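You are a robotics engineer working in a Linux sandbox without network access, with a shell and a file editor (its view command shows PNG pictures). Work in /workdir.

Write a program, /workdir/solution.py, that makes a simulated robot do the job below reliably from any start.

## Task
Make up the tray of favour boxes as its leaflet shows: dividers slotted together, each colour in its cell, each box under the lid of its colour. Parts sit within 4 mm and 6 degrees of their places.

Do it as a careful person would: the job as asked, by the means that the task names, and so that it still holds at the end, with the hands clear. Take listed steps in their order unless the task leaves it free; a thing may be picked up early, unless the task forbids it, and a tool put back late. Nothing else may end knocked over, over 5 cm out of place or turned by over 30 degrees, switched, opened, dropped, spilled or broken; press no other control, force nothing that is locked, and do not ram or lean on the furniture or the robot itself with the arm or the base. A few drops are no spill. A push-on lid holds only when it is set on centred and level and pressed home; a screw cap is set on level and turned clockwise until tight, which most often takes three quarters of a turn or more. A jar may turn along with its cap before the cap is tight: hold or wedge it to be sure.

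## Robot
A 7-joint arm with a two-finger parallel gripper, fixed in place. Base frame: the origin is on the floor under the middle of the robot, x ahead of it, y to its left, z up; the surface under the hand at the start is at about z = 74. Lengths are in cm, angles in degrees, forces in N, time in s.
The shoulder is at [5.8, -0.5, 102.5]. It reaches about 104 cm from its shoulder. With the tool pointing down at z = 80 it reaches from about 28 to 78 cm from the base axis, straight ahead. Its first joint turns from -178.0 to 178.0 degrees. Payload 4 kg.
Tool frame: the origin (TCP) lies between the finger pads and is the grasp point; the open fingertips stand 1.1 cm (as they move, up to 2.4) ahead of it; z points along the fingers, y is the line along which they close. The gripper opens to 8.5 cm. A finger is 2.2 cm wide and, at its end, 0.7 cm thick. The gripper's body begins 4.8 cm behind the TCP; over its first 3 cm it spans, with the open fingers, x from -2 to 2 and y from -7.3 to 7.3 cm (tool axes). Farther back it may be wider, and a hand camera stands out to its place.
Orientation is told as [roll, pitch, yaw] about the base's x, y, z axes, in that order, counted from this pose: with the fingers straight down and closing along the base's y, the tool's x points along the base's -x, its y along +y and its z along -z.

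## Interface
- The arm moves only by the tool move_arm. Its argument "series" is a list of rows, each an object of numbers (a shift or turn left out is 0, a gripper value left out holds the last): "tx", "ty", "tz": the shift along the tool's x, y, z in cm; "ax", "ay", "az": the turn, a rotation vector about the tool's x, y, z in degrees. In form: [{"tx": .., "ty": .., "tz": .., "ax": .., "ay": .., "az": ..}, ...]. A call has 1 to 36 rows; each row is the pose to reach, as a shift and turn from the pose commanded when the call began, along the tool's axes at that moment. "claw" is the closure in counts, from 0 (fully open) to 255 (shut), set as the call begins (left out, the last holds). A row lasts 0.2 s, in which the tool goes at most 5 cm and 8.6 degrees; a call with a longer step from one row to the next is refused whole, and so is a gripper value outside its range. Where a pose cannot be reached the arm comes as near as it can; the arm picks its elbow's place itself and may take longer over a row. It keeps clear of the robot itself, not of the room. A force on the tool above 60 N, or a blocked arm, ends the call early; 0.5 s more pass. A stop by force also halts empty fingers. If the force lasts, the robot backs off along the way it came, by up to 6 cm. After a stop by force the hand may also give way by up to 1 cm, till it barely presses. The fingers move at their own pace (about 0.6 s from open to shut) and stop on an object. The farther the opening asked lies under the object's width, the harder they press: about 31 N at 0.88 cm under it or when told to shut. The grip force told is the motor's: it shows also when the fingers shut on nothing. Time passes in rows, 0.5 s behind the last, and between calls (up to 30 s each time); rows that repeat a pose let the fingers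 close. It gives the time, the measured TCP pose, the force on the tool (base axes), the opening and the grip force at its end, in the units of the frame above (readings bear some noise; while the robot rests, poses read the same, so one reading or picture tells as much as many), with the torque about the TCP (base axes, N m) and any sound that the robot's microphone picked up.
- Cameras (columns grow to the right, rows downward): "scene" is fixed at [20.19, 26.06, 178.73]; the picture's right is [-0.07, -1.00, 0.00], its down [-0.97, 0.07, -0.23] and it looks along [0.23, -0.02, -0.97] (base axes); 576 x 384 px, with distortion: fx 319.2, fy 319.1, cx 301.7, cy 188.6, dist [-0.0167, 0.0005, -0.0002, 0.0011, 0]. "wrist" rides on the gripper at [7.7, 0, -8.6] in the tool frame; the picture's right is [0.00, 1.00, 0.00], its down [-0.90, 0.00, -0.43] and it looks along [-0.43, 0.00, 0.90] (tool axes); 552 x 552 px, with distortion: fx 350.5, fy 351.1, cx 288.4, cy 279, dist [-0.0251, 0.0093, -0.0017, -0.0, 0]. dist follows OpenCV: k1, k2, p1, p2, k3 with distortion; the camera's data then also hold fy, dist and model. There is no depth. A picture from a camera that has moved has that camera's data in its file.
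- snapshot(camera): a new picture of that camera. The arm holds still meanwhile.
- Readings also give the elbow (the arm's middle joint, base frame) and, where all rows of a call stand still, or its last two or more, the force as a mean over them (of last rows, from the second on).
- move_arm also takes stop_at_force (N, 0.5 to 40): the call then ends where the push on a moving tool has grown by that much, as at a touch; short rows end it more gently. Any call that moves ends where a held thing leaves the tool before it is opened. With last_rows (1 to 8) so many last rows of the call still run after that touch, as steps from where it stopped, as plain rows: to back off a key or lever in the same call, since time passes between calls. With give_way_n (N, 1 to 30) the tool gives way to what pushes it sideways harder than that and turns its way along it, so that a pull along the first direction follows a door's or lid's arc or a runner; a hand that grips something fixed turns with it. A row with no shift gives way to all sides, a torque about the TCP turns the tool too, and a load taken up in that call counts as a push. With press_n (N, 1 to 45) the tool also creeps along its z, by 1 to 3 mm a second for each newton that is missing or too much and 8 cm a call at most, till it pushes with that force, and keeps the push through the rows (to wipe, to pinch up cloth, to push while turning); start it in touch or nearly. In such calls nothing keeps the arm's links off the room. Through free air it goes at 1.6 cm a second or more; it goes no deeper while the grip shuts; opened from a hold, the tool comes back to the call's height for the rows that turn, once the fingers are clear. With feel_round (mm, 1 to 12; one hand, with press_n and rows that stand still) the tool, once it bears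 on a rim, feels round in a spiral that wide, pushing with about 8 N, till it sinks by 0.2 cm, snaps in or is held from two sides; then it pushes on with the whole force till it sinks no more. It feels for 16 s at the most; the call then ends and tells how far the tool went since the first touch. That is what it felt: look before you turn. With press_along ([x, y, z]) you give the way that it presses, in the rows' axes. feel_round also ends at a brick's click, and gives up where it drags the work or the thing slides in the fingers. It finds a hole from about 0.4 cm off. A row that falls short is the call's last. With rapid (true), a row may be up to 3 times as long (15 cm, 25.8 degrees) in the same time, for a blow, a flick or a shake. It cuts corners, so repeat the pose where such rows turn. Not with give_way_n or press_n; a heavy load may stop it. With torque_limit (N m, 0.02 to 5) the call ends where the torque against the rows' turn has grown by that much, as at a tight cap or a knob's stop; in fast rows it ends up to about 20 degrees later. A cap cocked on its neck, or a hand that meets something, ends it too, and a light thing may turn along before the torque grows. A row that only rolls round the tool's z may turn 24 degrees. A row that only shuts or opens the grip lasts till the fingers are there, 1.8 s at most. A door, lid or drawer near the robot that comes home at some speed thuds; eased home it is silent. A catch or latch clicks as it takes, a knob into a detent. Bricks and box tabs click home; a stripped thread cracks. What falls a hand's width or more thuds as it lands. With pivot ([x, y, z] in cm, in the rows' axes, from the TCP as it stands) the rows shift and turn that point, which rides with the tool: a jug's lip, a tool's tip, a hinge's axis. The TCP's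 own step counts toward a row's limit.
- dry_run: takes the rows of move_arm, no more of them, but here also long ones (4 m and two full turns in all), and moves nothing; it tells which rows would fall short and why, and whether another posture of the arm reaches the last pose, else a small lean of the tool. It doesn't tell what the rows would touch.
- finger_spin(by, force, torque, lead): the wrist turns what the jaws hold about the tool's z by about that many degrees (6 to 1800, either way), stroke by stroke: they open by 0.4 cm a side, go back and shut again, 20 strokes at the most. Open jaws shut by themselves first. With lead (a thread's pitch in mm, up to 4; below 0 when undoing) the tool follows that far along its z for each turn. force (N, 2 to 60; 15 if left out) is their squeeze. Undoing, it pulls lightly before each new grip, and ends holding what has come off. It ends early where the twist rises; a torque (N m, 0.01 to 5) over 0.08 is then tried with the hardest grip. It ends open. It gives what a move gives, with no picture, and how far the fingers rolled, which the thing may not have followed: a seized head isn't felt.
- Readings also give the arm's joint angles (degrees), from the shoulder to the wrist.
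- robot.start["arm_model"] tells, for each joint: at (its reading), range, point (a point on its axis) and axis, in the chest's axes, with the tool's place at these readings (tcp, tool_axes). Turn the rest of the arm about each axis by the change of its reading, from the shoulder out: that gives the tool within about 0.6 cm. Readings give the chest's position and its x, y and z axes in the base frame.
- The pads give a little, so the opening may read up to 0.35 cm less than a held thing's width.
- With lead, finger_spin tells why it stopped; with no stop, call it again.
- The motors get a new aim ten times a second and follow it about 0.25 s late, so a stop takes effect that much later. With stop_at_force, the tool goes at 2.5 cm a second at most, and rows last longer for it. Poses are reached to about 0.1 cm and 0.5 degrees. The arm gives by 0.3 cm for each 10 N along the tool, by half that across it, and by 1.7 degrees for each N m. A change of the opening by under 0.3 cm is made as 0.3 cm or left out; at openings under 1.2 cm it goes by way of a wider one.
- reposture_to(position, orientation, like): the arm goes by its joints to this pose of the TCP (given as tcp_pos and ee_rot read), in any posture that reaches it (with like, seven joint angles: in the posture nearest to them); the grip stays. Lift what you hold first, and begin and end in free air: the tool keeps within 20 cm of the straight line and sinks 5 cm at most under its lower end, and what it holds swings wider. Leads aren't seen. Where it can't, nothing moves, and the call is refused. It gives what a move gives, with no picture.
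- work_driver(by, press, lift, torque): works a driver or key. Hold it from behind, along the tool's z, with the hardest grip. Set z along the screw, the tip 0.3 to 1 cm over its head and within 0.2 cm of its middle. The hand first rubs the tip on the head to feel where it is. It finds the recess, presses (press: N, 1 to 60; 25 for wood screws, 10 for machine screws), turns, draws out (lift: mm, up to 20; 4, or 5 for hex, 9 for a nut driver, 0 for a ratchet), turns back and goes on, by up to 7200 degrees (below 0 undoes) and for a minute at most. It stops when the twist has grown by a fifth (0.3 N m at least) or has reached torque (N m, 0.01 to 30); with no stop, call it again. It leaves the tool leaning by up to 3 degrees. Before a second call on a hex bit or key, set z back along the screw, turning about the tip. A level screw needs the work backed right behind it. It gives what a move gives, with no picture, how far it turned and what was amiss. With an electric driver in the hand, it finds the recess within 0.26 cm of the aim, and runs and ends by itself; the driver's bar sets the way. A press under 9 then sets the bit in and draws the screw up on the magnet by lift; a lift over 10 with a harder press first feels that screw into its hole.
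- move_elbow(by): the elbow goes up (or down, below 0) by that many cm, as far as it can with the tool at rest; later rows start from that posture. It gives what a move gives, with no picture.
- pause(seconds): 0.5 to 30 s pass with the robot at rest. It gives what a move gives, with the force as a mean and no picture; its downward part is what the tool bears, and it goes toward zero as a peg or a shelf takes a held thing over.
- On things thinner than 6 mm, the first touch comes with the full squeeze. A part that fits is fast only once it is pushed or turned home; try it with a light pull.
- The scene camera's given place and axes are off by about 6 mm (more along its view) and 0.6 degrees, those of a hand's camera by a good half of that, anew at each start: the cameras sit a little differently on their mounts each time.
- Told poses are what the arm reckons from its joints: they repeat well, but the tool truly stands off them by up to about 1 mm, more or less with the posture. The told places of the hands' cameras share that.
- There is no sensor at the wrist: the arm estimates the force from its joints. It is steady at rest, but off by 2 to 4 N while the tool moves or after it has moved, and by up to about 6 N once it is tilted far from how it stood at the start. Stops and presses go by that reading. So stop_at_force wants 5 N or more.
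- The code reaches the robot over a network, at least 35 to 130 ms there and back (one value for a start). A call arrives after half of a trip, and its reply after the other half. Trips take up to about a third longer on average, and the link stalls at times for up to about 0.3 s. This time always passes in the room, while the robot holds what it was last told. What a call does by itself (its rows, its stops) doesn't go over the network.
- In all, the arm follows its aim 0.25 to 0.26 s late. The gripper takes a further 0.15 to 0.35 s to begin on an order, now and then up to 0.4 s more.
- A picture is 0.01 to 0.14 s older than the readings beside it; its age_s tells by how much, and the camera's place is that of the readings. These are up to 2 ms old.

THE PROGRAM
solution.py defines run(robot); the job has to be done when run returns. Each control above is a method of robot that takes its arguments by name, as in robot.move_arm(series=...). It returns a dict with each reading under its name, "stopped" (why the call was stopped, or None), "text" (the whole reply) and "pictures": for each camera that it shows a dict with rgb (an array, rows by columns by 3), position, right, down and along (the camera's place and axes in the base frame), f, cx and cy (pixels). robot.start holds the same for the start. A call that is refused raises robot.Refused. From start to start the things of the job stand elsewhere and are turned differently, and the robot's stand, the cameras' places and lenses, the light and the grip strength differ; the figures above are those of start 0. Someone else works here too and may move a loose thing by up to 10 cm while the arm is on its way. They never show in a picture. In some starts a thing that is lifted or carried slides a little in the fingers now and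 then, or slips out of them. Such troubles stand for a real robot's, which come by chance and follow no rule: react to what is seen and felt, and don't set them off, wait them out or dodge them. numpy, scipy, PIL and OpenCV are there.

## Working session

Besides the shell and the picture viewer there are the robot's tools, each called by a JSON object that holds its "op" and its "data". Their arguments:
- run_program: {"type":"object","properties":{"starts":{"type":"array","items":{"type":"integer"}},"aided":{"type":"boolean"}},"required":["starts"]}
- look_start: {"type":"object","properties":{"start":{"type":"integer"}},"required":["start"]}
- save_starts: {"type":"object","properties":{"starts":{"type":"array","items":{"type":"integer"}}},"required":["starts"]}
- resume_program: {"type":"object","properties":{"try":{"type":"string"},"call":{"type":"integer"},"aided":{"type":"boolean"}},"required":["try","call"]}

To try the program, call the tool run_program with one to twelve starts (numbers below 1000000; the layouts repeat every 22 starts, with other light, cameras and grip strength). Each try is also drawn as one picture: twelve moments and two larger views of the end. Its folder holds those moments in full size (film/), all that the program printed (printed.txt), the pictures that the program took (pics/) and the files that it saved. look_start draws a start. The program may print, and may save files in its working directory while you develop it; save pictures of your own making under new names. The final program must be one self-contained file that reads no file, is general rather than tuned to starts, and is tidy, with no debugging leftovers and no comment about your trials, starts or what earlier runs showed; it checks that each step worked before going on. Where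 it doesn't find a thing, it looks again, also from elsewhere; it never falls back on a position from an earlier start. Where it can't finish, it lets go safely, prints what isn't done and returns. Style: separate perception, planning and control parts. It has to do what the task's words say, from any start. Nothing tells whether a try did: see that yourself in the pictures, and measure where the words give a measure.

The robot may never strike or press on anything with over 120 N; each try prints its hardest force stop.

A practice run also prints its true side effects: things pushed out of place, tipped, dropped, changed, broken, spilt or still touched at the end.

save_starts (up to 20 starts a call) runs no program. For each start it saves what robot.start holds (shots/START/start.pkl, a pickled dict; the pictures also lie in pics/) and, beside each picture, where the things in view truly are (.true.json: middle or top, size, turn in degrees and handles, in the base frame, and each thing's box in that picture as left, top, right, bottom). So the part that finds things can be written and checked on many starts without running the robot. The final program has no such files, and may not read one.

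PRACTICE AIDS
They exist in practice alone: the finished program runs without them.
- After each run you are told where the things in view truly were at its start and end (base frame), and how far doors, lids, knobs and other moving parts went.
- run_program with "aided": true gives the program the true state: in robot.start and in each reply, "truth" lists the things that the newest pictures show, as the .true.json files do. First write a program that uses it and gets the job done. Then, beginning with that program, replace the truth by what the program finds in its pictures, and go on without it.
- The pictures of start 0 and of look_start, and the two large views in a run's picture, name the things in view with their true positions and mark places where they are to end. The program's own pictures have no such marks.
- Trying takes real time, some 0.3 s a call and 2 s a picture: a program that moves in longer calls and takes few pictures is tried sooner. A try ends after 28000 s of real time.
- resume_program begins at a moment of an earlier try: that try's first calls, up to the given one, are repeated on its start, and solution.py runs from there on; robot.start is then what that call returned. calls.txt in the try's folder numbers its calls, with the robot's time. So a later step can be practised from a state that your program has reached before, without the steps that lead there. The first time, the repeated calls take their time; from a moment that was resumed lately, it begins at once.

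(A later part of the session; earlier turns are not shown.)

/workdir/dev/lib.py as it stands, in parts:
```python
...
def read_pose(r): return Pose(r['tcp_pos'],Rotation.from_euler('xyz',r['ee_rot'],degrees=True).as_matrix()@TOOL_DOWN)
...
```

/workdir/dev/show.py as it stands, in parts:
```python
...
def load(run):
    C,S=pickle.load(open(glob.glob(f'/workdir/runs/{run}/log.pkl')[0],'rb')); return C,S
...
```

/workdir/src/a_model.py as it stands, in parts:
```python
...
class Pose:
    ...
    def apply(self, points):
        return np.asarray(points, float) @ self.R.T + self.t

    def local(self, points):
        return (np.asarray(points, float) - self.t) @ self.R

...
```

```bash
cd /workdir && cat src/d_world.py src/e_plan.py
```

```text
# ======================================================================================
# Perception: calibrating the hand's camera, and the map of the table
# ======================================================================================

UNCALIBRATED = (3.0, 3.0, 1.0, 1.0, 1.0, 20.0)


def symmetry(shape):
    return 90 if shape in (BOX, LID) else 180


def footprint(view):
    """Where the middle of the picture falls on the table."""
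    ray = view.camera.R[:, 2]
    return view.camera.t + ray * (TABLE_Z - view.camera.t[2]) / ray[2]


def sweep(view, shapes, freedom=RESTING):
    """Sightings of the given shapes anywhere on the table in this picture."""
    return find_standing(view, shapes, footprint(view), 0.85 * (view.camera.t[2] - TABLE_Z), freedom)


def adjust(tracks, mount):
    """The mount error that makes all pictures agree on where the bodies stand.

    `tracks` lists, for each body, its sightings. Returns the mount, the bodies and the scatter (px).
    """
    firsts = [sightings[0].body for sightings in tracks]
    marks = []
    for number, sightings in enumerate(tracks):
        for sighting in sightings:
            view, body, period = sighting.view, sighting.body, symmetry(sighting.body.shape)
            trace = Trace(view, body, (), 3)
            offset, found = trace.nearest_edges(1.0)
            twist = Pose(R=turn("z", period * round((body.pose.yaw - firsts[number].pose.yaw) / period)))
            marks.append((number, view, twist.apply(body.shape.points[trace.index]), trace.normals,
                          trace.pixels + offset[:, None] * trace.normals, trace.weights * found))
    weight = np.concatenate([mark[5] for mark in marks])

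    def poses(x):
        return [Pose.flat(a, b, TABLE_Z, yaw) for a, b, yaw in x[6:].reshape(-1, 3)]

    def residuals(x):
        for view in {mark[1] for mark in marks}:
            view.set_mount(x[:6])
        placed = poses(x)
        return np.concatenate([((view.project(placed[number].apply(points)) - pixels) * normals).sum(1)
                               for number, view, points, normals, pixels, _ in marks])

    x = np.r_[mount, np.ravel([(*body.pose.t[:2], body.pose.yaw) for body in firsts])]
    base = residuals(x)
    jacobian = np.array([(residuals(x + 1e-3 * axis) - base) * 1e3 for axis in np.eye(len(x))]).T
    for scale in (30, 10, 4, 2, 1, 0.6, 0.4, 0.4):
        error = residuals(x)
        robust = weight / (1 + (error / scale) ** 2)
        x = x - np.linalg.solve(jacobian.T @ (jacobian * robust[:, None]) + 0.1 * np.eye(len(x)),
                                jacobian.T @ (robust * error))
    scatter = float(np.median(np.abs(residuals(x)[weight > 0.5])))
    return x[:6], [Body(body.shape, pose) for body, pose in zip(firsts, poses(x))], scatter


def calibrate(views, sightings):
    """(mount, scatter) from rough sightings of the same things in pictures taken from several sides."""
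    tracks = []
    for sighting in sorted(sightings, key=lambda s: -s.merit):
        same = [t for t in tracks if (t[0].body.shape, t[0].colour) == (sighting.body.shape, sighting.colour)]
        if not same:
            tracks.append([sighting])
        elif np.linalg.norm(same[0][0].body.middle - sighting.body.middle) < 2.5:
            same[0].append(sighting)
    mount, scatter = np.zeros(6), np.inf
    for reach in (0.4, 0.15, 0.1, None):
        tracks = [t for t in tracks if len(t) > 1]
        if len(tracks) < 3:
            return mount, np.inf
        mount, bodies, scatter = adjust(tracks, mount)
        for view in views:
            view.set_mount(mount)
        if reach:
            tracks = [follow_through(views, body, reach, [b for b in bodies if b is not body]) for body in bodies]
    return mount, scatter


def follow_through(views, body, reach, others):
    """The good sightings of a body in those pictures that show it."""
    others = neighbours(body, others)
    sightings = [Sighting(view, track(view, body, reach, others, (1, 1, 0.05, 0.1, 0.1, 3), 1.5), others)
                 for view in views if view.shows(body.points()[::5]).mean() > 0.6]
    return [sighting for sighting in sightings if sighting.support > 0.6 and sighting.in_view > 0.5]


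def neighbours(body, bodies, distance=8.0):
    """Those of the bodies that stand near enough to hide a part of this one."""
    return [other for other in bodies if other is not body
            and np.linalg.norm(other.middle - body.middle) < distance + (other.shape.size[0] + body.shape.size[0]) / 2]


def part_name(sighting):
    shape = sighting.body.shape
    if shape in (BOX, LID):
        return f"{sighting.colour} {'box' if shape is BOX else 'lid'}"
    return "tray" if shape is TRAY else "rack"


def confirm(sighting, views, others):
    """How well all the pictures that show this place bear a sighting out."""
    merits = []
    for view in views:
        if view is sighting.view:
            merits.append(sighting.merit)
        elif view.shows(sighting.body.points()[::5], None, others).mean() > 0.8:
            again = Sighting(view, track(view, sighting.body, 0.25, others, turn_reach=2), others)
            merits.append(max(again.merit, 0) if again.colour == sighting.colour else 0.3 * again.support)
    return (sum(merits) + 0.2) / (len(merits) + 0.5)


class Table:
    """What is known of the things on the table, kept up to date from pictures."""

    def __init__(self):
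        self.mount = np.zeros(6)
        self.parts = {}
        self.leaflet = None
        self.colour_plan = None
        self.ground = []

    def bodies(self, *but):
        return [body for name, body in self.parts.items() if name not in but]

    def screens(self, body, *but):
        """The bodies that may hide this one."""
        return neighbours(body, self.bodies(*but))

    def take_in(self, views, shapes=(TRAY, RACK, BOX, LID), wanted=None):
        """Enters the wanted things that the pictures show standing on the table; returns their names."""
        screens = [self.leaflet] if self.leaflet else []
        sightings = []
        for sighting in sorted((s for view in views for s in sweep(view, shapes)), key=lambda s: -s.merit):
            name = part_name(sighting)
            repeated = any(name == part_name(s) and np.linalg.norm(s.body.middle - sighting.body.middle) < 0.5
                           for s in sightings)
            if not repeated and sighting.view.shows(sighting.body.middle[None], None, screens)[0]:
                sightings.append(sighting)
        rated = sorted(((confirm(s, views, screens), s) for s in sightings), key=lambda pair: -pair[0])
        found = {}
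        for credit, sighting in rated:
            name = part_name(sighting)
            if name not in found and credit > 0.42 and not any(overlap(sighting.body, b) for b in found.values()):
                found[name] = sighting.body
        found = {name: body for name, body in found.items() if wanted is None or name in wanted}
        self.parts.update(found)
        self.ground += [body.pose.t[:2] for body in found.values()]
        return set(found)

    def take_in_dividers(self, view, wanted):
        """Enters the wanted dividers that stand in the rack; returns their names."""
        rack = self.parts["rack"]
        if view.shows(rack.points()).mean() < 0.7:
            return set()
        sightings = sorted(find_racked(view, rack), key=lambda s: np.linalg.norm(s.body.middle - SHOULDER))
        found = {}
        for shape in (LONG, SHORT):
            names = [name for name in wanted if shape_of(name) is shape]
            bodies = [s.body for s in sightings if s.body.shape is shape]
            if len(bodies) == len(names):
                found.update(zip(names, bodies))
        self.parts.update(found)
        return set(found)

    def see(self, view, name, reach, held=(), freedom=RESTING):
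        """Looks for a thing near its known place, and updates that; returns the sighting or None."""
        body = self.parts[name]
        others = self.screens(body, name) + list(held)
        sighting = Sighting(view, track(view, body, reach, others, freedom), others)
        note(name, sighting, body)
        if sighting.support < 0.6 or sighting.in_view < 0.25 or sighting.colour not in (None, paint_of(name)):
            return None
        self.parts[name] = sighting.body
        return sighting


def shape_of(name):
    return {"tray": TRAY, "rack": RACK, "box": BOX, "lid": LID}.get(name.split()[-1], LONG if "long" in name else SHORT)


def paint_of(name):
    return name.split()[0] if shape_of(name) in (BOX, LID) else "brown"


def see_in_hand(view, body):
    """A sighting of a held body: it may have slid along the pads, or turned between them."""
    frame = Pose(view.hand.pose.apply([0, 0, 1.7]), view.hand.pose.R)
    freedom = (0.5, 0.1, 0.5, 0.4, 5.0, 0.4) if body.shape in (BOX, LID) else (0.3, 0.1, 0.02, 0.1, 0.2, 0.4)
    sighting = Sighting(view, refine([view], search(view, body, {0: 0.25, 1: 0.15}, (), frame), freedom, (), frame))
    if sighting.support < 0.8 and body.shape in (BOX, LID):
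        slid = search(view, body, {0: 1.2, 2: 0.9, 4: 14}, (), frame)
        slid = Sighting(view, refine([view], search(view, slid, {0: 0.1, 1: 0.15, 2: 0.1}, (), frame), freedom, (), frame))
        sighting = max(sighting, slid, key=lambda s: s.support)
    return sighting


# ======================================================================================
# Planning: tool poses, reach and clearance
# ======================================================================================

WRIST_LENGTH = 30.94    # from the wrist's bend to the TCP
REACH = (26.0, 72.3)    # of the wrist's bend, from the shoulder
WRIST_LIMIT = 160.0
CRUISE_Z = TABLE_Z + 6.0
PACE = 4.0    # cm a row
TOP_GRIP = {BOX: 0.9, LID: 0.7}    # how far the fingertips reach down the part's sides
LID_SEAT = 2.65    # of a lid's lower edge, over its box's foot


def tool_pose(position, heading, pitch=0.0, roll=0.0):
    """Fingers down, the camera looking toward `heading`; pitch swings the tips that way too."""
    return Pose(position, turn("z", heading) @ turn("y", -pitch) @ turn("x", roll) @ TOOL_DOWN)


def tool_angles(pose):
    heading, pitch, roll = Rotation.from_matrix(pose.R @ TOOL_DOWN).as_euler("ZYX", degrees=True)
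    return np.array([heading, -pitch, roll])


def azimuth(point):
    return bearing(point - SHOULDER)


def radius(point):
    return float(np.linalg.norm((point - SHOULDER)[:2]))


def around(azimuth_, radius_, z):
    return np.r_[SHOULDER[:2] + radius_ * turn("z", azimuth_)[:2, 0], z]


def wrist_turn(pose):
    """Roughly the last joint's angle at this pose: 0 with the camera on the side away from the robot."""
    return wrap(tool_angles(pose)[0] - azimuth(pose.t) + 180)


def reachable(pose, allowance=0.0):
    return REACH[0] < np.linalg.norm(pose.apply([0, 0, -WRIST_LENGTH]) - SHOULDER) < REACH[1] + allowance


def path_between(start, goal, start_turn, pace):
    """Poses along a straight line, turning the way round that keeps the last joint off its stop."""
    a, b = tool_angles(start), tool_angles(goal)
    a[0] = azimuth(start.t) + start_turn - 180
    b[0] = azimuth(goal.t) + wrist_turn(goal) - 180
    if abs(wrap(b[0] - a[0])) < 25:
        b[0] = a[0] + wrap(b[0] - a[0])
    count = int(np.ceil(1.3 * max(np.linalg.norm(goal.t - start.t) / pace, np.linalg.norm(b - a) / 7.5, 0.1)))
    share = np.arange(1, count + 1) / count
    share -= 0.3 * np.sin(2 * np.pi * share) / (2 * np.pi)
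    return [tool_pose(start.t + k * (goal.t - start.t), *(a + k * (b - a))) for k in share]


def survey_poses():
    """Poses high over the table, from which the hand's camera covers all that the arm can reach."""
    inner = [tool_pose(around(a, 50, TABLE_Z + 34), a - 180) for a in (70, 35, 0)]
    outer = [tool_pose(around(a, 66, TABLE_Z + 34), a - 180, -14) for a in (-20, 7, 34, 61)]
    return inner + outer


def leaflet_poses(rack):
    """Poses from which the camera faces the leaflet, which stands beyond the rack."""
    turns = [azimuth(rack.middle) + extra for extra in (-8, -28, 12, 32)]
    return [tool_pose(around(a, 66, TABLE_Z + 34), a - 180, -35) for a in turns]


def calibration_poses(tray):
    """Poses round the tray: turning the camera about the tool shows how it truly sits."""
    return [tool_pose(np.r_[tray.middle[:2], TABLE_Z + height], azimuth(tray.middle) + extra)
            for extra, height in ((-315, 18), (-225, 11), (-135, 18), (-45, 11))]


def clearance(pose, opening, obstacles):
    """The least distance between the hand at this pose and the obstacles."""
    hand = Body(hand_shape(opening, with_camera=True), pose)
    return min(hand.distance(obstacle.points()) for obstacle in obstacles)


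def lowest_point(pose, opening, held=None):
    corners = [Body(hand_shape(opening), pose).corners()]
    if held:
        corners.append(Body(held.shape, pose @ held.pose).corners())
    return np.vstack(corners)[:, 2].min()


def aloft(pose, opening, held=None):
    """The pose, raised if need be till the hand and its load pass over all the parts."""
    return pose.raised(max(CRUISE_Z - lowest_point(pose, opening, held), 0))


def drawn_in(pose, limit):
    """The pose with an upright tool, no farther out than the limit."""
    return tool_pose(around(azimuth(pose.t), min(radius(pose.t), limit), pose.t[2]), tool_angles(pose)[0])


def route(start, goal, start_turn, opening, held, leaflet):
    """A path between two poses that are aloft: within reach, and clear of the leaflet."""
    best = (-np.inf, None)
    for limit in (None, 68, 60, 52, 44):
        stations = [aloft(drawn_in(pose, limit), opening, held) for pose in (start, goal)] if limit else []
        path, turn_ = [start], start_turn
        for station in stations + [goal]:
            path += path_between(path[-1], station, turn_, PACE)
            turn_ = wrist_turn(station)
        rise = max(CRUISE_Z - 0.3 - lowest_point(pose, opening, held) for pose in path)
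        if rise > 0:
            path = [pose.raised(rise) for pose in path] + [goal.raised(rise), goal]
        room = min([clearance(pose, opening, [leaflet]) for pose in path]) if leaflet else np.inf
        ends = min(clearance(pose, opening, [leaflet]) for pose in (start, goal)) if leaflet else np.inf
        merit = min(room, 2.5) - 10 * (not all(reachable(pose, 0.8) for pose in path[1:]))
        if merit >= min(ends - 0.2, 2.5):
            return path[1:]
        best = max(best, (merit, path[1:]), key=lambda pair: pair[0])
    return best[1]


class Grip:
    """A way to take a part: the tool's pose, the part's width in the jaws, and their opening before."""

    def __init__(self, body, spot, heading, depth, pitch=0.0, roll=0.0):
        self.width = body.shape.size[1]
        self.opening = self.width + 1.3
        self.leans = abs(pitch) > 0
        tip = body.pose.apply([spot, 0, body.shape.size[2] - depth])
        self.pose = tool_pose(tip, heading, pitch, roll) @ Pose((0, 0, -fingertip_reach(self.width)))


def grip_options(body):
    """For each heading of the tool, the grips in order of preference: upright first, then leaning."""
    shape, yaw = body.shape, body.pose.yaw
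    if shape in (LONG, SHORT):
        spot = 0.0 if shape is LONG else 1.8
        rolls = [0] + [s * r for r in range(2, 15, 2) for s in (-1, 1)]
        return [[Grip(body, spot * side, yaw + extra, 1.3, roll=roll) for roll in rolls]
                for extra, side in ((0, 1), (180, -1))]
    return [[Grip(body, 0, yaw + extra, TOP_GRIP[shape])]
            + [Grip(body, 0, yaw + extra, min(shape.size[2] - 0.3 - 1.1 * np.sin(np.radians(lean)), 1.8), -lean)
               for lean in range(6, 55, 3)] for extra in (0, 90, 180, 270)]


def choose_grip(body, obstacles):
    """The grip with the most room for the hand and the least lean, or None."""
    rated = []
    for options in grip_options(body):
        for grip in options:
            above = aloft(grip.pose, grip.opening, Body(body.shape, grip.pose.inverse() @ body.pose))
            if reachable(grip.pose) and reachable(above) and abs(wrist_turn(grip.pose)) < WRIST_LIMIT:
                room = min(clearance(pose, grip.opening, obstacles) for pose in (grip.pose, above))
                lean = 180 - grip.pose.tilt
                if room > 0.1:
                    rated.append((min(room, 0.8) - 0.5 * grip.leans - 0.01 * lean
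                                  - 0.001 * abs(wrist_turn(grip.pose)), grip))
                    break
    return max(rated, key=lambda pair: pair[0])[1] if rated else None


def free_spot(body, ground, obstacles):
    """The nearest pose, within upright reach and between known things, where the body has room."""
    hull = cv2.convexHull(np.float32(ground))
    points = np.vstack([obstacle.points() for obstacle in obstacles])[:, :2]
    rated = []
    for a, r in itertools.product(np.arange(-40, 100, 2.0), np.arange(40, 67, 2.0)):
        spot = around(a, r, TABLE_Z)
        inside = all(cv2.pointPolygonTest(cv2.convexHull(np.float32(o.points()[:, :2])), spot[:2], False) < 0
                     for o in obstacles if o.shape in (TRAY, RACK))
        if inside and cv2.pointPolygonTest(hull, spot[:2], False) > 0:
            room = np.linalg.norm(points - spot[:2], axis=1).min()
            rated.append((min(room, 7.0) - 0.03 * np.linalg.norm(spot - body.pose.t), spot))
    spot = max(rated, key=lambda pair: pair[0])[1]
    return Pose.flat(*spot, body.pose.yaw + azimuth(spot) - azimuth(body.pose.t))


def tray_frame(tray):
    """The tray's floor, with y toward the back row, which is the one farther from the robot."""
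    yaw = tray.pose.yaw
    return Pose.flat(*tray.pose.t[:2], TABLE_Z + TRAY_WALL, yaw)


def assembly_steps(colour_plan):
    """(name, place in the tray's frame) in the leaflet's order: dividers, back row, front row, lids."""
    steps = [("long divider", Pose()),
             ("first short divider", Pose.flat(-CELL_PITCH / 2, 0, 0, 90)),
             ("second short divider", Pose.flat(CELL_PITCH / 2, 0, 0, 90))]
    cells = [(colour_plan[k], Pose(((k % 3 - 1) * CELL_PITCH, (0.5 - k // 3) * CELL_PITCH, 0)))
             for k in (0, 1, 2, 3, 5, 4)]
    steps += [(f"{colour} box", cell) for colour, cell in cells]
    return steps + [(f"{colour} lid", cell.raised(LID_SEAT)) for colour, cell in cells]


def choose_release(held, place, opening, obstacles):
    """(the tool's pose, the height left to fall): as low as the fingers can go with the part over its place."""
    rated = []
    for extra in range(0, 360, symmetry(held.shape)):
        pose = place @ Pose(R=turn("z", extra)) @ held.pose.inverse()
        if abs(wrist_turn(pose)) < WRIST_LIMIT and reachable(pose.raised(6)):
            fall = next((h for h in np.arange(0, 2.5, 0.05)
                         if min(clearance(pose.raised(h), o, obstacles) for o in (opening, opening + 0.6)) > 0.12), 2.5)
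            rated.append((fall + 0.001 * abs(wrist_turn(pose)), extra, fall))
    _, extra, fall = min(rated)
    return Pose(R=turn("z", extra)), fall
```

```bash
cd /workdir && cat src/f_control.py src/g_job.py; for f in hooks.py main_job.py main_exp.py build.sh lib.py show.py trace.py; do echo "#### $f"; cat dev/$f; done
```

```text
# ======================================================================================
# Control: the arm and its gripper
# ======================================================================================

FULL_OPENING = 8.5


def claw_for(opening):
    return int(np.clip(round(255 * (1 - opening / FULL_OPENING)), 0, 255))


class Arm:
    """Moves the tool to poses in the base frame, and keeps track of the pose last commanded."""

    def __init__(self, robot):
        self.robot = robot
        self.reading = robot.start
        self.aim = self.pose

    @property
    def pose(self):
        turned = Rotation.from_euler("xyz", self.reading["ee_rot"], degrees=True).as_matrix()
        return Pose(self.reading["tcp_pos"], turned @ TOOL_DOWN)

    @property
    def opening(self):
        return self.reading["grip_width"]

    @property
    def wrist_turn(self):
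        turn_ = wrist_turn(self.aim)
        return turn_ + 360 * round((self.reading["joint angles"][6] - turn_) / 360)

    def follow(self, poses, **options):
        """Runs through the poses; returns why the arm stopped early, or None."""
        for first in range(0, len(poses), 20):
            part = poses[first:first + 20]
            rows = []
            for pose in part:
                step = self.aim.inverse() @ pose
                values = np.r_[step.t, Rotation.from_matrix(step.R).as_rotvec(degrees=True)]
                rows.append(dict(zip(("tx", "ty", "tz", "ax", "ay", "az"), map(float, values))))
            self.reading = self.robot.move_arm(series=rows, **options)
            stopped = self.reading["stopped"]
            self.take_stock(part[-1], stopped)
            if stopped:
                return stopped
        return None

    def take_stock(self, asked, stopped):
        """Works out what is now commanded: what was asked, unless the readings say otherwise."""
        pose = self.pose
        slack = np.array([0.15, 0.15, 0.0 if stopped else 0.15 + 0.04 * abs(self.reading["wrist_force"][2])])
        position = pose.t + np.clip(asked.t - pose.t, -slack, slack)
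        far = np.linalg.norm(asked.t[:2] - pose.t[:2]) > 0.5
        self.aim = Pose(pose.t if far else position, asked.R if asked.angle_to(pose) < 1.0 else pose.R)

    def move(self, goal, pace=PACE, **options):
        return self.follow(path_between(self.aim, goal, self.wrist_turn, pace), **options)

    def settle(self, goal, tolerance=0.035, tries=4):
        """Moves to the goal and corrects by the readings; returns the aim that brought it nearest."""
        aim = goal
        for _ in range(tries):
            self.move(aim)
            error = (goal.t - self.pose.t) * [1, 1, 0]
            note('settle', error, self.pose.angle_to(goal))
            if np.linalg.norm(error) < tolerance:
                break
            aim = aim.shifted(0.6 * np.clip(error, -0.2, 0.2))
        return self.aim

    def lower(self, depth, step=0.2, force=5.0):
        """Goes straight down by that depth, or till it touches; returns how far it went."""
        start, top = self.aim, self.pose.t[2]
        count = int(np.ceil(depth / step))
        stopped = self.follow([start.raised(-depth * (k + 1) / count) for k in range(count)], stop_at_force=force)
        note('lower', round(depth, 2), round(top - self.pose.t[2], 2), stopped, self.reading['wrist_force'], self.pose.t - start.t)
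        return top - self.pose.t[2]

    def set_opening(self, width):
        self.follow([self.aim], claw=claw_for(width))

    def picture(self):
        """(the hand camera's picture, the hand as a body)"""
        picture = self.robot.snapshot(camera="wrist")["pictures"]["wrist"]
        return picture, Body(hand_shape(self.opening), self.pose)


# ======================================================================================
# The job
# ======================================================================================

SQUEEZE = 0.3    # how far under a part's width the jaws are driven
DIVIDERS = ("long divider", "first short divider", "second short divider")
LOOSE_PARTS = tuple(f"{colour} {kind}" for kind in ("box", "lid") for colour in COLOURS)


class Setback(Exception):
    """A step did not work out; it may be tried again."""


class Job:
    def __init__(self, robot):
        self.arm = Arm(robot)
        self.table = Table()
        self.held = None    # the body in the fingers, in the tool's frame
        self.placed = []

    def look(self):
        return View(*self.arm.picture(), self.table.mount)

    def travel(self, goal, opening=None):
        """Rises clear of the parts, then goes to the goal (or to above it, if that is low)."""
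        arm = self.arm
        start = aloft(arm.aim, arm.opening, self.held)
        if start.t[2] > arm.aim.t[2] + 0.3:
            arm.move(start, 2.0)
        width = arm.opening if opening is None else opening
        path = route(arm.aim, aloft(goal, width, self.held), arm.wrist_turn, width, self.held, self.table.leaflet)
        stopped = arm.follow(path, **({} if opening is None else {"claw": claw_for(opening)}))
        if stopped:
            raise Setback(f"the arm stopped on its way ({stopped})")

    def look_from(self, pose):
        self.travel(pose)
        return self.look()

    def survey(self):
        """Finds everything on the table, reads the leaflet and calibrates the camera."""
        table = self.table
        self.travel(Pose((*self.arm.aim.t[:2], TABLE_Z + 34), self.arm.aim.R), FULL_OPENING)
        views = [self.look_from(pose) for pose in survey_poses()]
        rough = [sighting for view in views for sighting in sweep(view, (TRAY, BOX, LID), UNCALIBRATED)]
        tray = max((s for s in rough if s.body.shape is TRAY), key=lambda s: s.merit).body
        for pose in leaflet_poses(tray):
            view = self.look_from(pose)
            merit, board, plan = read_leaflet(view, around(azimuth(pose.t), 88, TABLE_Z), azimuth(pose.t) - 90)
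            note('leaflet', merit, plan, board and board.t, board and board.yaw)
            if merit > 0.7:
                table.leaflet, table.colour_plan = Body(LEAFLET, board), plan
                break
        self.travel(tool_pose(np.r_[tray.middle[:2], TABLE_Z + 34], azimuth(tray.middle) - 180))
        near = [self.look_from(pose) for pose in calibration_poses(tray)]
        rough += [sighting for view in near for sighting in sweep(view, (TRAY, BOX, LID), UNCALIBRATED)]
        views += near
        table.mount, scatter = calibrate(views, rough)
        found = table.take_in(views)
        rack = table.parts["rack"]
        for view in sorted(views, key=lambda v: -unit(rack.middle - v.camera.t) @ v.camera.R[:, 2]):
            if len(table.take_in_dividers(view, DIVIDERS)) == 3:
                break
        tray = table.parts["tray"]
        if tray.pose.R[:2, 1] @ (tray.middle - SHOULDER)[:2] < 0:
            table.parts["tray"] = Body(TRAY, tray.pose @ Pose(R=turn("z", 180)))
        note('survey', table.mount, scatter, len(table.parts))

    def obstacles(self, *but):
        return self.table.bodies(*but) + [self.table.leaflet]

    def fetch(self, name):
        """Takes a part into the fingers and lifts it; returns the grip that was used."""
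        arm, table = self.arm, self.table
        if name not in table.parts:
            self.relocate(name)
        grip = choose_grip(table.parts[name], self.obstacles(name))
        self.travel(grip.pose, grip.opening)
        view = self.look()
        if not table.see(view, name, 0.6):
            self.relocate(name)
            raise Setback(f"the {name} was not where it had been")
        body = table.parts[name]
        grip = choose_grip(body, self.obstacles(name))
        self.travel(grip.pose)
        above = grip.pose.raised(min(arm.aim.t[2] - grip.pose.t[2], 2.0))
        arm.settle(above, 0.08, 2)
        if arm.lower(above.t[2] - grip.pose.t[2], 0.4) < above.t[2] - grip.pose.t[2] - 0.25:
            raise Setback(f"the fingers met something beside the {name}")
        arm.set_opening(grip.width - SQUEEZE)
        note('gripped', name, arm.opening, arm.reading['gripper_force'])
        held = arm.pose.inverse() @ body.pose
        if body.shape in (LONG, SHORT):
            held = Pose(held.t * [1, 0, 1], turn("x", 180) @ turn("z", 180 * round(bearing(held.R[:, 0]) / 180)))
        self.held = Body(body.shape, held)
        arm.move(aloft(arm.aim, arm.opening, self.held), 1.5)
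        self.check_hold(name, self.look())
        return grip

    def relocate(self, name):
        """Looks for a part that has moved: round its old place, then all over the table."""
        table = self.table
        old = table.parts.get(name, table.parts["tray"]).middle
        above = tool_pose(around(azimuth(old), min(radius(old) - 3, 66), TABLE_Z + 24), azimuth(old) - 180,
                          -max(0.0, 1.3 * (radius(old) - 66)))
        self.travel(above, FULL_OPENING)
        found = table.take_in([self.look()], (shape_of(name),), [name])
        if not found:
            found = table.take_in([self.look_from(pose) for pose in survey_poses()], (shape_of(name),), [name])
        note('relocated', name, found, old, found and table.parts[name].middle)
        if not found:
            raise LookupError(name)

    def check_hold(self, name, view):
        """Measures the held part anew; returns it as a body in the base frame."""
        tool = view.hand.pose
        expected = Body(self.held.shape, tool @ self.held.pose)
        sighting = see_in_hand(view, expected)
        note('in hand', name, self.arm.opening, self.arm.reading['gripper_force'])
        note('in hand', sighting, expected)
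        if sighting.support < 0.55:
            self.held = None
            raise Setback(f"the {name} has left the fingers")
        self.held = Body(self.held.shape, tool.inverse() @ sighting.body.pose)
        return sighting.body

    def place_of(self, name, place):
        parts = self.table.parts
        if shape_of(name) is LID:
            return parts[name.replace("lid", "box")].pose.raised(LID_SEAT)
        return tray_frame(parts["tray"]) @ place

    def deliver(self, name, place):
        """Sets the held part into its place in the tray."""
        arm, table = self.arm, self.table
        shape = self.held.shape
        table.parts.pop(name, None)
        spin, fall = choose_release(self.held, self.place_of(name, place), arm.opening, self.obstacles(name))
        goal = self.place_of(name, place) @ spin @ self.held.pose.inverse()
        aside = 5.6 if shape in (BOX, LID) else 0.0
        view = self.look_from(goal @ Pose((-aside, 0, 0)))
        load = self.check_hold(name, view)
        reference = name.replace("lid", "box") if shape is LID else "tray"
        table.see(view, reference, 0.4, [load])
        spin, fall = choose_release(self.held, self.place_of(name, place), arm.opening, self.obstacles(name))
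        target = self.place_of(name, place) @ spin
        goal = target @ self.held.pose.inverse()
        entry = (BOX_HEIGHT - LID_SEAT if shape is LID else TRAY_HEIGHT - TRAY_WALL) + 0.3
        self.travel(goal)
        arm.settle(goal.raised(entry))
        self.check_hold(name, self.look())
        arm.lower(entry - fall + (0.1 if fall == 0 else 0), 0.15)
        left = arm.pose.t[2] - goal.t[2]
        note('placed', name, fall, left, arm.pose.t - goal.t)
        if left > fall + 0.2:
            raise Setback(f"the {name} caught on its way in")
        self.look()
        arm.set_opening(arm.opening + 0.9)
        self.held = None
        table.parts[name] = Body(shape, target)
        arm.move(arm.aim.raised(1.5), 1.0)
        view = self.look_from(goal.raised(3))
        table.see(view, name, 0.3, freedom=(1, 1, 1, 5, 5, 5) if shape in (BOX, LID) else RESTING)

    def bring_nearer(self, name):
        """Sets the held part down where the upright tool can take it again."""
        arm, table = self.arm, self.table
        spot = free_spot(table.parts[name], table.ground, self.obstacles(name))
        view = self.look_from(spot @ self.held.pose.inverse())
        self.check_hold(name, view)
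        goal = spot @ self.held.pose.inverse()
        arm.move(goal.raised(1.0), 1.5)
        arm.lower(1.1)
        arm.set_opening(arm.opening + 1.3)
        table.parts[name] = Body(self.held.shape, spot)
        self.held = None
        arm.move(arm.aim.raised(2.5), 1.0)

    def install(self, name, place):
        for _ in range(6):
            try:
                if not self.held and self.fetch(name).leans:
                    self.bring_nearer(name)
                    continue
                self.deliver(name, place)
                self.placed.append(name)
                return
            except Setback as setback:
                note('SETBACK', setback)
                print(setback)
#### hooks.py


# ---- dev hooks ----
import pickle, time, traceback
np.set_printoptions(precision=2, suppress=True, linewidth=200)
CALLS = []; NOTES = open('notes.txt', 'w'); BASE = 0
def note(*a):
    if len(a) == 3 and isinstance(a[1], Sighting):
        s, b = a[1], a[2]
        d = s.body.pose.t - b.pose.t
        rv = Rotation.from_matrix(s.body.pose.R @ b.pose.R.T).as_rotvec(degrees=True)
        a = (a[0], f'sup {s.support:.2f} view {s.in_view:.2f} {s.colour} mis {s.misfit:.1f} at', s.body.pose.t, f'yaw {s.body.pose.yaw:.1f} d', d, 'r', rv)
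    print(f'[{BASE + len(CALLS)}]', *[round(float(x), 2) if isinstance(x, (float, np.floating)) else x for x in a], file=NOTES, flush=True)
class Recorder:
    def __init__(self, robot):
        self._r = robot; self.start = robot.start; self.Refused = robot.Refused
    def __getattr__(self, name):
        def call(**k):
            r = getattr(self._r, name)(**k)
            CALLS.append((name, k, {a: b for a, b in r.items()}))
            if r.get('stopped'): note('STOP', name, r['stopped'])
            return r
        return call
def pack(job):
    t = job.table
    return dict(call=BASE + len(CALLS), mount=t.mount, parts={n: (b.pose.t, b.pose.R) for n, b in t.parts.items()}, plan=t.colour_plan, ground=list(t.ground),
                leaflet=t.leaflet and (t.leaflet.pose.t, t.leaflet.pose.R), placed=list(job.placed), aim=(job.arm.aim.t, job.arm.aim.R))
def unpack(job, s):
    t = job.table
    t.mount = s['mount']; t.parts = {n: Body(shape_of(n), Pose(*p)) for n, p in s['parts'].items()}; t.colour_plan = s['plan']; t.ground = s['ground']
    t.leaflet = Body(LEAFLET, Pose(*s['leaflet'])); job.placed = s['placed']; job.arm.aim = Pose(*s['aim'])
#### main_job.py
def run(robot):
    job = Job(Recorder(robot)); states = []
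    try:
        job.survey()
        for name, place in assembly_steps(job.table.colour_plan):
            states.append(pack(job)); note('=====', name)
            try:
                job.install(name, place)
            except (LookupError, AttributeError):
                note(traceback.format_exc()); print('skip', name)
        states.append(pack(job))
        job.travel(job.arm.aim.raised(12)); job.look()
    except Exception:
        print(traceback.format_exc())
    pickle.dump((CALLS, states), open('log.pkl', 'wb'))
#### main_exp.py
def run(robot):
    job = Job(Recorder(robot)); arm = job.arm; table = job.table
    states = pickle.load(open('/workdir/runs/008_start1/log.pkl', 'rb'))[1]
    unpack(job, states[14]); states = [pack(job)]
    def truth(n):
        r = CALLS[-1][2]
        return [(t['centre'], t['yaw'], t['tilt']) for t in r.get('truth', []) if t['name'] == n]
    try:
        name = 'blue lid'
        job.fetch(name); del table.parts[name]
        for off in (0.0, 0.06, -0.06, 0.12, -0.12, 0.18, -0.18, 0.26):
          for axis in (0, 1):
            note('=== offset', off, axis)
            target = table.parts['blue box'].pose.raised(LID_SEAT)
            spin, fall = choose_release(job.held, target, arm.opening, job.obstacles(name))
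            goal = target @ spin @ job.held.pose.inverse()
            view = job.look_from(goal @ Pose((-5.6, 0, 0)))
            load = job.check_hold(name, view)
            table.see(view, 'blue box', 0.4, [load])
            target = table.parts['blue box'].pose.raised(LID_SEAT) @ spin
            true_goal = target @ job.held.pose.inverse()
            goal = true_goal.shifted(-off * np.eye(3)[axis])
            job.travel(goal); arm.settle(goal.raised(1.95), 0.025, 5)
            went = arm.lower(1.95 - 0.85, 0.1); note('residual', arm.pose.t - true_goal.t, 'fall', fall)
    except Exception:
        print(traceback.format_exc())
    pickle.dump((CALLS, states), open('log.pkl', 'wb'))
#### build.sh
#!/bin/bash
cd /workdir; cat src/[a-z]_*.py dev/hooks.py ${1:-dev/main_job.py} > solution.py; python -m py_compile solution.py && wc -l solution.py
#### lib.py
import pickle, json, glob, sys, os, numpy as np, cv2
np.set_printoptions(precision=3,suppress=True,linewidth=170)
for f in sorted(glob.glob('/workdir/src/*.py')): exec(compile(open(f).read(),f,'exec'))
def read_pose(r): return Pose(r['tcp_pos'],Rotation.from_euler('xyz',r['ee_rot'],degrees=True).as_matrix()@TOOL_DOWN)
def mkview(r,pic,mount=np.zeros(6)): return View(pic,Body(hand_shape(r['grip_width']),read_pose(r)),mount)
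def draw(view,bodies,scale=2,others=None,hand=False):
    im=cv2.resize(np.clip(view.rgb,0,255).astype(np.uint8)[...,::-1],None,fx=scale,fy=scale,interpolation=cv2.INTER_CUBIC)
    for b in bodies:
        t=Trace(view,b,[o for o in (bodies if others is None else others) if o is not b],3)
        if not len(t.index): continue
        off,f=t.nearest_edges(1.0)
        for p,ok in zip(t.pixels,f&(abs(off)<.9)):
            cv2.circle(im,tuple(int(v) for v in np.round(((p+.5)*scale-.5)*16)),14,(0,255,0) if ok else (255,0,255),-1,cv2.LINE_AA,4)
    if hand:
        u,v=np.meshgrid(np.arange(0,552,2.),np.arange(0,552,2.)); d=np.c_[(np.c_[u.ravel(),v.ravel()]-view.centre)/view.focal,np.ones(u.size)]
        m=view.hand.hides(view.camera.apply(d*30),view.camera.t,0.1).reshape(u.shape).astype(np.uint8)
        m=cv2.resize(m,im.shape[1::-1],interpolation=cv2.INTER_NEAREST)
        cv2.drawContours(im,cv2.findContours(m,cv2.RETR_LIST,cv2.CHAIN_APPROX_NONE)[0],-1,(0,255,255),1)
    return im
def sheet(ims,cols,out='/workdir/tmp/m1.png'):
    ims=list(ims)
    while len(ims)%cols: ims.append(ims[0]*0)
    cv2.imwrite(out,np.vstack([np.hstack(ims[i:i+cols]) for i in range(0,len(ims),cols)]))
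def true_body(t): return Body(tshape(t["name"]),Pose.flat(t['centre'][0],t['centre'][1],t['foot_top_z'][0],t['yaw']))
def tshape(n): return TRAY if 'tray' in n else LID if 'lid' in n else BOX if 'box' in n else LONG if 'long' in n else SHORT if 'short' in n else RACK
def note(*a): pass
#### show.py
exec(open('/workdir/dev/lib.py').read())
def load(run):
    C,S=pickle.load(open(glob.glob(f'/workdir/runs/{run}/log.pkl')[0],'rb')); return C,S
def view_at(C,S,k,mount=None):
    base=S[0].get('base',0) if S else 0
    r=C[k-1-base][2]; prev=[c[2] for c in C[:k-base] if 'tcp_pos' in c[2]][-1]
    return mkview(prev,r['pictures']['wrist'],S[0]['mount'] if S else np.zeros(6)),prev,r
if __name__=='__main__':
    C,S=load(sys.argv[1]); ims=[]
    for k in map(int,sys.argv[3:]):
        v,prev,r=view_at(C,S,k)
        im=np.ascontiguousarray(r['pictures']['wrist']['rgb'][...,::-1]); cv2.putText(im,str(k),(5,25),0,.8,(0,0,255),2); ims.append(im)
        if os.environ.get('T'): print(k,[(t['name'],t['centre'],t['yaw'],t['tilt']) for t in r.get('truth') or [] if os.environ['T'] in t['name']])
    sheet(ims,int(sys.argv[2]))
#### trace.py
import pickle,sys,re,glob,numpy as np
run,a,b,pat=sys.argv[1],int(sys.argv[2]),int(sys.argv[3]),sys.argv[4]
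C,S=pickle.load(open(f'/workdir/runs/{run}/log.pkl','rb'))
N={}
for l in open(f'/workdir/runs/{run}/notes.txt'):
    m=re.match(r'\[(\d+)\] (.*)',l)
    if m: N.setdefault(int(m[1]),[]).append(m[2])
last={}
for k in range(a,min(b,len(C))+1):
    for n in N.get(k,[]):
        if n.startswith(('settle','STOP','in hand '+'x')) or re.match(r'in hand [a-z ]+ \d\.\d+ \d+\.\d$',n): continue
        print(k,re.sub(r' +',' ',re.sub(r'stopped in row.*tool got','STOP',re.sub(r' mis \S+','',n)))[:125])
    r=C[k-1][2]
    if C[k-1][0]=='snapshot':
        t=[(t['name'].split()[0][0]+t['name'].split()[-1][0],*t['centre'],int(t['yaw']),t['tilt']) for t in r.get('truth') or [] if re.search(pat,t['name'])]
        new=[x for x in t if x not in last]; last=set(t)|set(last)
        if new: print(k,'   TRUE',' '.join(str(x).replace(' ','').replace("'",'') for x in new))
```

```bash
cd /workdir && python dev/trace.py 011_start5 30 56 'long|tray'; python - <<'E'
import pickle,numpy as np
for run in ('011_start5','011_start6','011_start2'):
    C,S=pickle.load(open(f'/workdir/runs/{run}/log.pkl','rb'))
    a,b=S[1]['call']-9,S[1]['call']
    print(run)
    for k in range(a,b+1):
        n,kw,r=C[k-1]
        t=[(x['centre'],x['yaw'],x['tilt']) for x in r.get('truth') or [] if 'long' in x['name']]
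        print(k,n,len(kw.get('series',[])),{a:b for a,b in kw.items() if a!='series'},r.get('time_s'),r.get('tcp_pos'),r.get('ee_rot'),r.get('grip_width'),r.get('wrist_force'),t, r.get('sound'))
E
```

```text
30 long divider sup 0.96 view 1.00 brown at [66.97 29.28 75. ] yaw 121.7 d [ 0.1 -0.09 0. ] r [0. 0. 0.]
30    TRUE (bt,50.3,15.1,75.2,-84,0) (ld,67.0,29.3,76.1,-58,0)
33 lower 2.0 2.11 None [-1.0, -2.9, 3.3] [ 0.02 0.03 -2.08]
34 gripped long divider 0.41 40.4
36 in hand sup 0.82 view 0.41 brown at [66.92 29.21 80.03] yaw 121.6 d [-0.02 0. 0. ] r [-0.01 -0.01 0.04]
36    TRUE (ld,67.0,29.2,81.1,-59,0)
39 in hand sup 0.76 view 0.41 brown at [50.24 15.19 80. ] yaw -83.2 d [-0.01 -0.02 0. ] r [-0.01 -0. 0.02]
39 tray sup 0.96 view 0.61 brown at [50.26 15.18 73.99] yaw -83.4 d [-0.02 -0.02 0. ] r [ 0. -0. -0.02]
39    TRUE (ld,50.3,15.1,81.0,97,0)
44 in hand sup 0.98 view 0.43 brown at [50.25 15.18 76.76] yaw -83.4 d [-0.01 0.03 0. ] r [ 0.01 0. -0.03]
44    TRUE (ld,50.3,15.1,77.8,97,0)
45 lower 2.65 2.41 None [1.4, -1.2, 4.2] [ 0.02 -0.04 -2.45]
45 placed long divider 0.0 0.1 [ 0.03 -0.02 0.1 ]
46    TRUE (ld,50.3,15.1,75.4,97,0)
51 long divider sup 0.52 view 0.97 brown at [50.26 14.97 74.25] yaw -83.5 d [ 0.01 -0.2 -0. ] r [-0. -0. -0.12]
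51 ===== first short divider
51    TRUE (ld,51.6,15.2,74.5,96,90)
54 first short divider sup 1.00 view 1.00 brown at [60.49 25.34 75. ] yaw 121.6 d [ 0.11 -0.1 0. ] r [0. 0. 0.14]
011_start5
42 move_arm 1 {} 95.9 [50.28, 15.16, 80.0] [0.0, 0.1, -83.4] 0.41 [0.8, -1.2, 1.9] [([50.3, 15.1, 77.8], 97.0, 0)] None
43 move_arm 1 {} 96.7 [50.26, 15.16, 79.98] [0.0, 0.1, -83.4] 0.41 [0.7, -1.3, 1.9] [([50.3, 15.1, 77.8], 97.0, 0)] None
44 snapshot 0 {'camera': 'wrist'} None None None None None [([50.3, 15.1, 77.8], 97.0, 0)] None
45 move_arm 18 {'stop_at_force': 5.0} 101.0 [50.28, 15.17, 77.57] [0.2, 0.1, -83.3] 0.41 [1.4, -1.2, 4.2] [([50.3, 15.1, 75.4], 97.0, 0)] None
46 snapshot 0 {'camera': 'wrist'} None None None None None [([50.3, 15.1, 75.4], 97.0, 0)] None
47 move_arm 1 {'claw': 216} 102.3 [50.26, 15.21, 77.36] [0.0, 0.0, -83.4] 1.28 [0.8, -1.8, 1.6] [([50.6, 15.1, 75.4], 96.0, 12)] None
48 move_arm 2 {} 103.3 [50.24, 15.22, 78.83] [0.0, 0.0, -83.4] 1.28 [0.2, 0.7, 0.2] [([51.6, 15.2, 74.5], 96.0, 90)] None
49 move_arm 3 {} 104.5 [50.28, 15.18, 82.43] [0.1, 0.0, -83.4] 1.28 [0.6, -1.3, 1.5] [([51.6, 15.2, 74.5], 96.0, 90)] None
50 move_arm 1 {} 105.3 [50.24, 15.2, 82.39] [0.0, 0.0, -83.4] 1.28 [0.6, -1.4, 1.5] [([51.6, 15.2, 74.5], 96.0, 90)] None
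51 snapshot 0 {'camera': 'wrist'} None None None None None [([51.6, 15.2, 74.5], 96.0, 90)] None
011_start6
42 move_arm 1 {} 91.0 [50.75, 30.74, 80.1] [0.0, 0.0, 135.4] 0.4 [-0.6, 0.8, 0.1] [([50.6, 30.9, 77.9], -45.0, 0)] None
43 move_arm 1 {} 91.7 [50.74, 30.74, 80.11] [0.0, 0.0, 135.4] 0.4 [-0.4, 0.9, 0.1] [([50.6, 30.9, 77.9], -45.0, 0)] None
44 snapshot 0 {'camera': 'wrist'} None None None None None [([50.6, 30.9, 77.9], -45.0, 0)] None
45 move_arm 18 {'stop_at_force': 5.0} 96.0 [50.78, 30.75, 77.61] [-0.1, 0.0, 135.4] 0.4 [0.6, 0.6, 1.3] [([50.6, 30.9, 75.4], -45.0, 0)] None
46 snapshot 0 {'camera': 'wrist'} None None None None None [([50.6, 30.9, 75.4], -45.0, 0)] None
47 move_arm 1 {'claw': 216} 97.2 [50.74, 30.66, 77.5] [-0.1, 0.0, 135.4] 1.27 [-0.2, 0.7, 0.5] [([50.4, 30.6, 75.4], -45.0, 15)] None
48 move_arm 2 {} 98.2 [50.69, 30.67, 78.99] [-0.1, 0.0, 135.4] 1.27 [-0.7, 1.3, -0.7] [([49.7, 29.9, 74.5], -45.0, 90)] None
49 move_arm 3 {} 99.3 [50.72, 30.74, 82.45] [-0.2, 0.0, 135.4] 1.27 [0.0, 0.6, -0.5] [([49.7, 29.9, 74.5], -45.0, 90)] None
50 move_arm 1 {} 100.1 [50.74, 30.68, 82.4] [-0.1, 0.0, 135.4] 1.27 [0.2, 0.7, -0.7] [([49.7, 29.9, 74.5], -45.0, 90)] None
51 snapshot 0 {'camera': 'wrist'} None None None None None [([49.7, 29.9, 74.5], -45.0, 90)] None
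011_start2
42 move_arm 1 {} 93.7 [47.93, 20.04, 80.06] [-0.1, 0.1, -142.3] 0.4 [-0.5, 1.4, -0.5] [([47.9, 20.0, 77.9], 38.0, 0)] None
43 move_arm 1 {} 94.5 [47.99, 19.89, 80.03] [-0.1, 0.1, -142.3] 0.4 [-0.9, 1.6, -0.8] [([48.0, 19.9, 77.9], 38.0, 0)] None
44 snapshot 0 {'camera': 'wrist'} None None None None None [([48.0, 19.9, 77.9], 38.0, 0)] None
45 move_arm 18 {'stop_at_force': 5.0} 99.1 [47.96, 19.94, 77.57] [-0.1, 0.0, -142.3] 0.4 [0.2, 1.0, 0.4] [([47.9, 19.9, 75.4], 38.0, 0)] None
46 snapshot 0 {'camera': 'wrist'} None None None None None [([47.9, 19.9, 75.4], 38.0, 0)] None
47 move_arm 1 {'claw': 216} 100.7 [47.95, 19.94, 77.56] [-0.1, 0.0, -142.3] 1.28 [0.4, 1.1, 0.8] [([47.9, 19.9, 75.4], 38.0, 1)] None
48 move_arm 2 {} 101.7 [47.92, 19.95, 79.13] [-0.1, 0.1, -142.3] 1.28 [-0.4, 1.5, 0.4] [([47.9, 19.9, 75.4], 38.0, 0)] None
49 move_arm 3 {} 102.9 [47.92, 19.9, 82.46] [-0.1, 0.1, -142.3] 1.28 [0.0, 1.3, 0.1] [([47.9, 19.9, 75.4], 38.0, 0)] None
50 move_arm 1 {} 103.7 [47.94, 19.92, 82.43] [-0.1, 0.0, -142.3] 1.28 [0.1, 1.3, 0.1] [([47.9, 19.9, 75.4], 38.0, 0)] None
51 snapshot 0 {'camera': 'wrist'} None None None None None [([47.9, 19.9, 75.4], 38.0, 0)] None
```

```bash
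cd /workdir && cat > dev/slides.py <<'E'
exec(open('/workdir/dev/show.py').read().split("if __name__")[0])
for run in sys.argv[1:]:
    C,S=load(run); prev=None; held=None; out=[]; n=0
    for k,(name,kw,r) in enumerate(C,1):
        if 'tcp_pos' in r: prev=r
        if r.get('stopped') and 'left the tool' in r['stopped']: out.append(f"  {k} LEFT t={r['time_s']} z={r['tcp_pos'][2]} {held and held[0]} since {held and held[2]}")
        if prev and prev['gripper_force']<3: held=None
        if name=='snapshot' and prev and prev['gripper_force']>3 and r.get('truth'):
            P=read_pose(prev); t=min(r['truth'],key=lambda t:np.linalg.norm(np.array(t['centre'])-P.apply([0,0,2])))
            loc=P.local(t['centre'])
            if np.linalg.norm(loc-[0,0,2])>3.5: continue
            if held and held[0]==t['name']:
                if np.linalg.norm(loc-held[1])>0.19 or abs(t['tilt']-held[3])>1: out.append(f"  {k} t={prev['time_s']} {t['name']} slid {np.round(loc-held[1],2)} tilt {held[3]}->{t['tilt']} z {t['centre'][2]} F {prev['gripper_force']}")
            else: n+=1
            held=(t['name'],loc,prev['time_s'],t['tilt'])
    print(run,'holds',n,'calls',len(C),'time',prev['time_s']); print('\n'.join(out[:12]))
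E
python dev/slides.py 008_start1 011_start0 011_start2 011_start3 011_start4 011_start5 011_start6
```

```text
008_start1 holds 16 calls 350 time 449.3
  45 t=104.7 long slotted divider slid [-0.01  0.04  0.01] tilt 1->9 z 76.6 F 32.9
011_start0 holds 18 calls 406 time 499.3
  301 LEFT t=388.9 z=83.13 green favour box lid since 387.1
011_start2 holds 16 calls 373 time 470.7

011_start3 holds 3 calls 458 time 468.7

011_start4 holds 17 calls 429 time 520.5
  41 t=96.2 long slotted divider slid [-0.17 -0.05  0.  ] tilt 11->0 z 81.0 F 18.8
  85 t=144.6 short slotted divider slid [-0.    0.03  0.  ] tilt 2->0 z 81.1 F 18.7
  358 t=441.0 pink favour box lid slid [0.17 0.17 0.01] tilt 1->1 z 79.3 F 6.7
011_start5 holds 3 calls 502 time 591.6
  39 t=93.1 long slotted divider slid [-0.17  0.1   0.07] tilt 0->0 z 81.0 F 39.8
011_start6 holds 4 calls 481 time 561.0
  38 t=87.6 long slotted divider slid [0.01 0.01 0.05] tilt 4->0 z 81.1 F 35.7
```

```bash
cd /workdir && for r in 008_start1 011_start0 011_start2 011_start4; do echo $r; grep -E "placed|SETBACK" runs/$r/notes.txt | grep -vE "SETBACK.*caught" | sed -E 's/ +/ /g; s/placed //' | awk '{printf "%s; ", $0} END {print ""}' | cut -c1-1500; done
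```

```text
008_start1
[44] long divider 0.0 0.68; [65] first short divider 0.75 2.47; [87] second short divider 1.4 1.33; [108] red box 1.0 0.93; [128] yellow box 1.15 1.12; [162] green box 1.15 1.1; [182] pink box 0.0 0.06; [203] white box 1.15 1.13; [223] blue box 1.15 1.11; [243] red lid 0.7 1.32; [264] yellow lid 1.0 0.99; [284] green lid 0.65 0.59; [306] pink lid 0.8 0.79; [324] white lid 0.7 0.66; [343] blue lid 0.95 0.92; 
011_start0
[46] long divider 0.0 0.1 [0.02 0.02 0.1 ]; [71] first short divider 0.0 0.05 [-0.05 -0.02 0.05]; [94] second short divider 0.0 0.05 [0.01 0.04 0.05]; [117] red box 0.0 -0.02 [ 0.01 0.03 -0.02]; [141] yellow box 0.0 -0.01 [ 0.01 0.05 -0.01]; [163] green box 0.0 0.0 [0.02 0.01 0. ]; [186] pink box 0.0 0.02 [ 0.03 -0.01 0.02]; [206] white box 0.0 0.02 [-0.03 0.05 0.02]; [227] blue box 0.95 1.0 [-0.03 0.02 1. ]; [246] red lid 0.5 0.58 [-0.01 0.03 0.58]; [269] yellow lid 0.6 0.72 [ 0.02 -0.02 0.72]; [301] SETBACK the arm stopped on its way (stopped in row 2: the held thing left the tool; the commanded pose is now the measured one); [303] SETBACK the green lid has left the fingers; [339] pink lid 0.65 0.64 [-0.03 -0.03 0.64]; [361] white lid 0.75 0.7 [-0.04 -0.06 0.7 ]; [399] blue lid 0.9 0.94 [-0.02 0.01 0.94]; 
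011_start2
[45] long divider 0.0 0.03 [ 0.04 -0.03 0.03]; [65] first short divider 0.0 0.04 [0.07 0.04 0.04]; [88] second short divider 0.0 0.05 [-0.02 0.09 0.05]; [108] red box 0.0 -0.01 [ 0.03 -0.03 -0.01]; [128] yellow box 0.0 0.03 [0.08 0.01 0.03]; [148] green box 0.0 0.03 [0.04 0.03 0.03]; [169] pink box 0.0 -0.04 [ 0.02 0.01 -0.04]; [190] white box 0.0 -0.01 [ 0.07 0.04 -0.01]; [213] blue box 0.9 0.94 [ 0.06 -0.04 0.94]; [233] red lid 0.45 1.15 [0. 0.01 1.15]; [243] red lid 0.5 1.22 [0.07 0.05 1.22]; [250] red lid 0.65 0.6 [0. 0.01 0.6 ]; [284] yellow lid 0.75 0.72 [0.01 0. 0.72]; [303] green lid 0.55 0.55 [0.02 0.03 0.55]; [325] pink lid 0.7 0.73 [0.03 0.04 0.73]; [347] white lid 0.65 0.6 [0.01 0.01 0.6 ]; [366] blue lid 0.9 0.79 [0.05 0. 0.79]; 
011_start4
[45] long divider 0.0 0.04 [0.06 0.02 0.04]; [69] first short divider 0.0 0.05 [0.08 0.04 0.05]; [89] second short divider 0.0 0.86 [ 0.1 -0.02 0.86]; [99] second short divider 0.0 0.04 [-0.02 -0.03 0.04]; [122] red box 0.0 0.02 [ 0.02 -0.04 0.02]; [143] yellow box 0.0 0.04 [ 0.04 -0. 0.04]; [166] green box 0.0 0.02 [ 0.02 -0.08 0.02]; [186] pink box 0.0 0.04 [ 0.03 -0.02 0.04]; [209] white box 0.0 -0.02 [ 0.07 -0.03 -0.02]; [231] blue box 1.15 1.12 [-0.05 -0.04 1.12]; [253] red lid 0.5 1.23 [ 0. -0. 1.23]; [261] red lid 0.55 0.58 [ 0.02 -0.02 0.58]; [300] yellow lid 0.45 0.44 [ 0.07 -0.01 0.44]; [321] green lid 0.5 1.16 [ 0.03 -0.01 1.16]; [330] green lid 0.5 0.54 [0.05 0.01 0.54]; [349] pink lid 0.55 1.26 [ 0.08 -0.01 1.26]; [359] pink lid 0.6 0.7 [-0.01 -0.06 0.7 ]; [399] white lid 0.6 0.59 [ 0. -0.02 0.59]; [422] blue lid 0.95 1.01 [ 0.03 -0.03 1.01]; 
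```

```bash
cd /workdir && python dev/show.py 011_start2 3 30 36 44 54 60 68 && python dev/trace.py 011_start2 50 72 'short'
```

```text
Traceback (most recent call last):
  File "/workdir/dev/show.py", line 11, in <module>
    v,prev,r=view_at(C,S,k)
             ~~~~~~~^^^^^^^
  File "/workdir/dev/show.py", line 7, in view_at
    return mkview(prev,r['pictures']['wrist'],S[0]['mount'] if S else np.zeros(6)),prev,r
                       ~~~~~~~~~~~~~^^^^^^^^^
KeyError: 'wrist'
```

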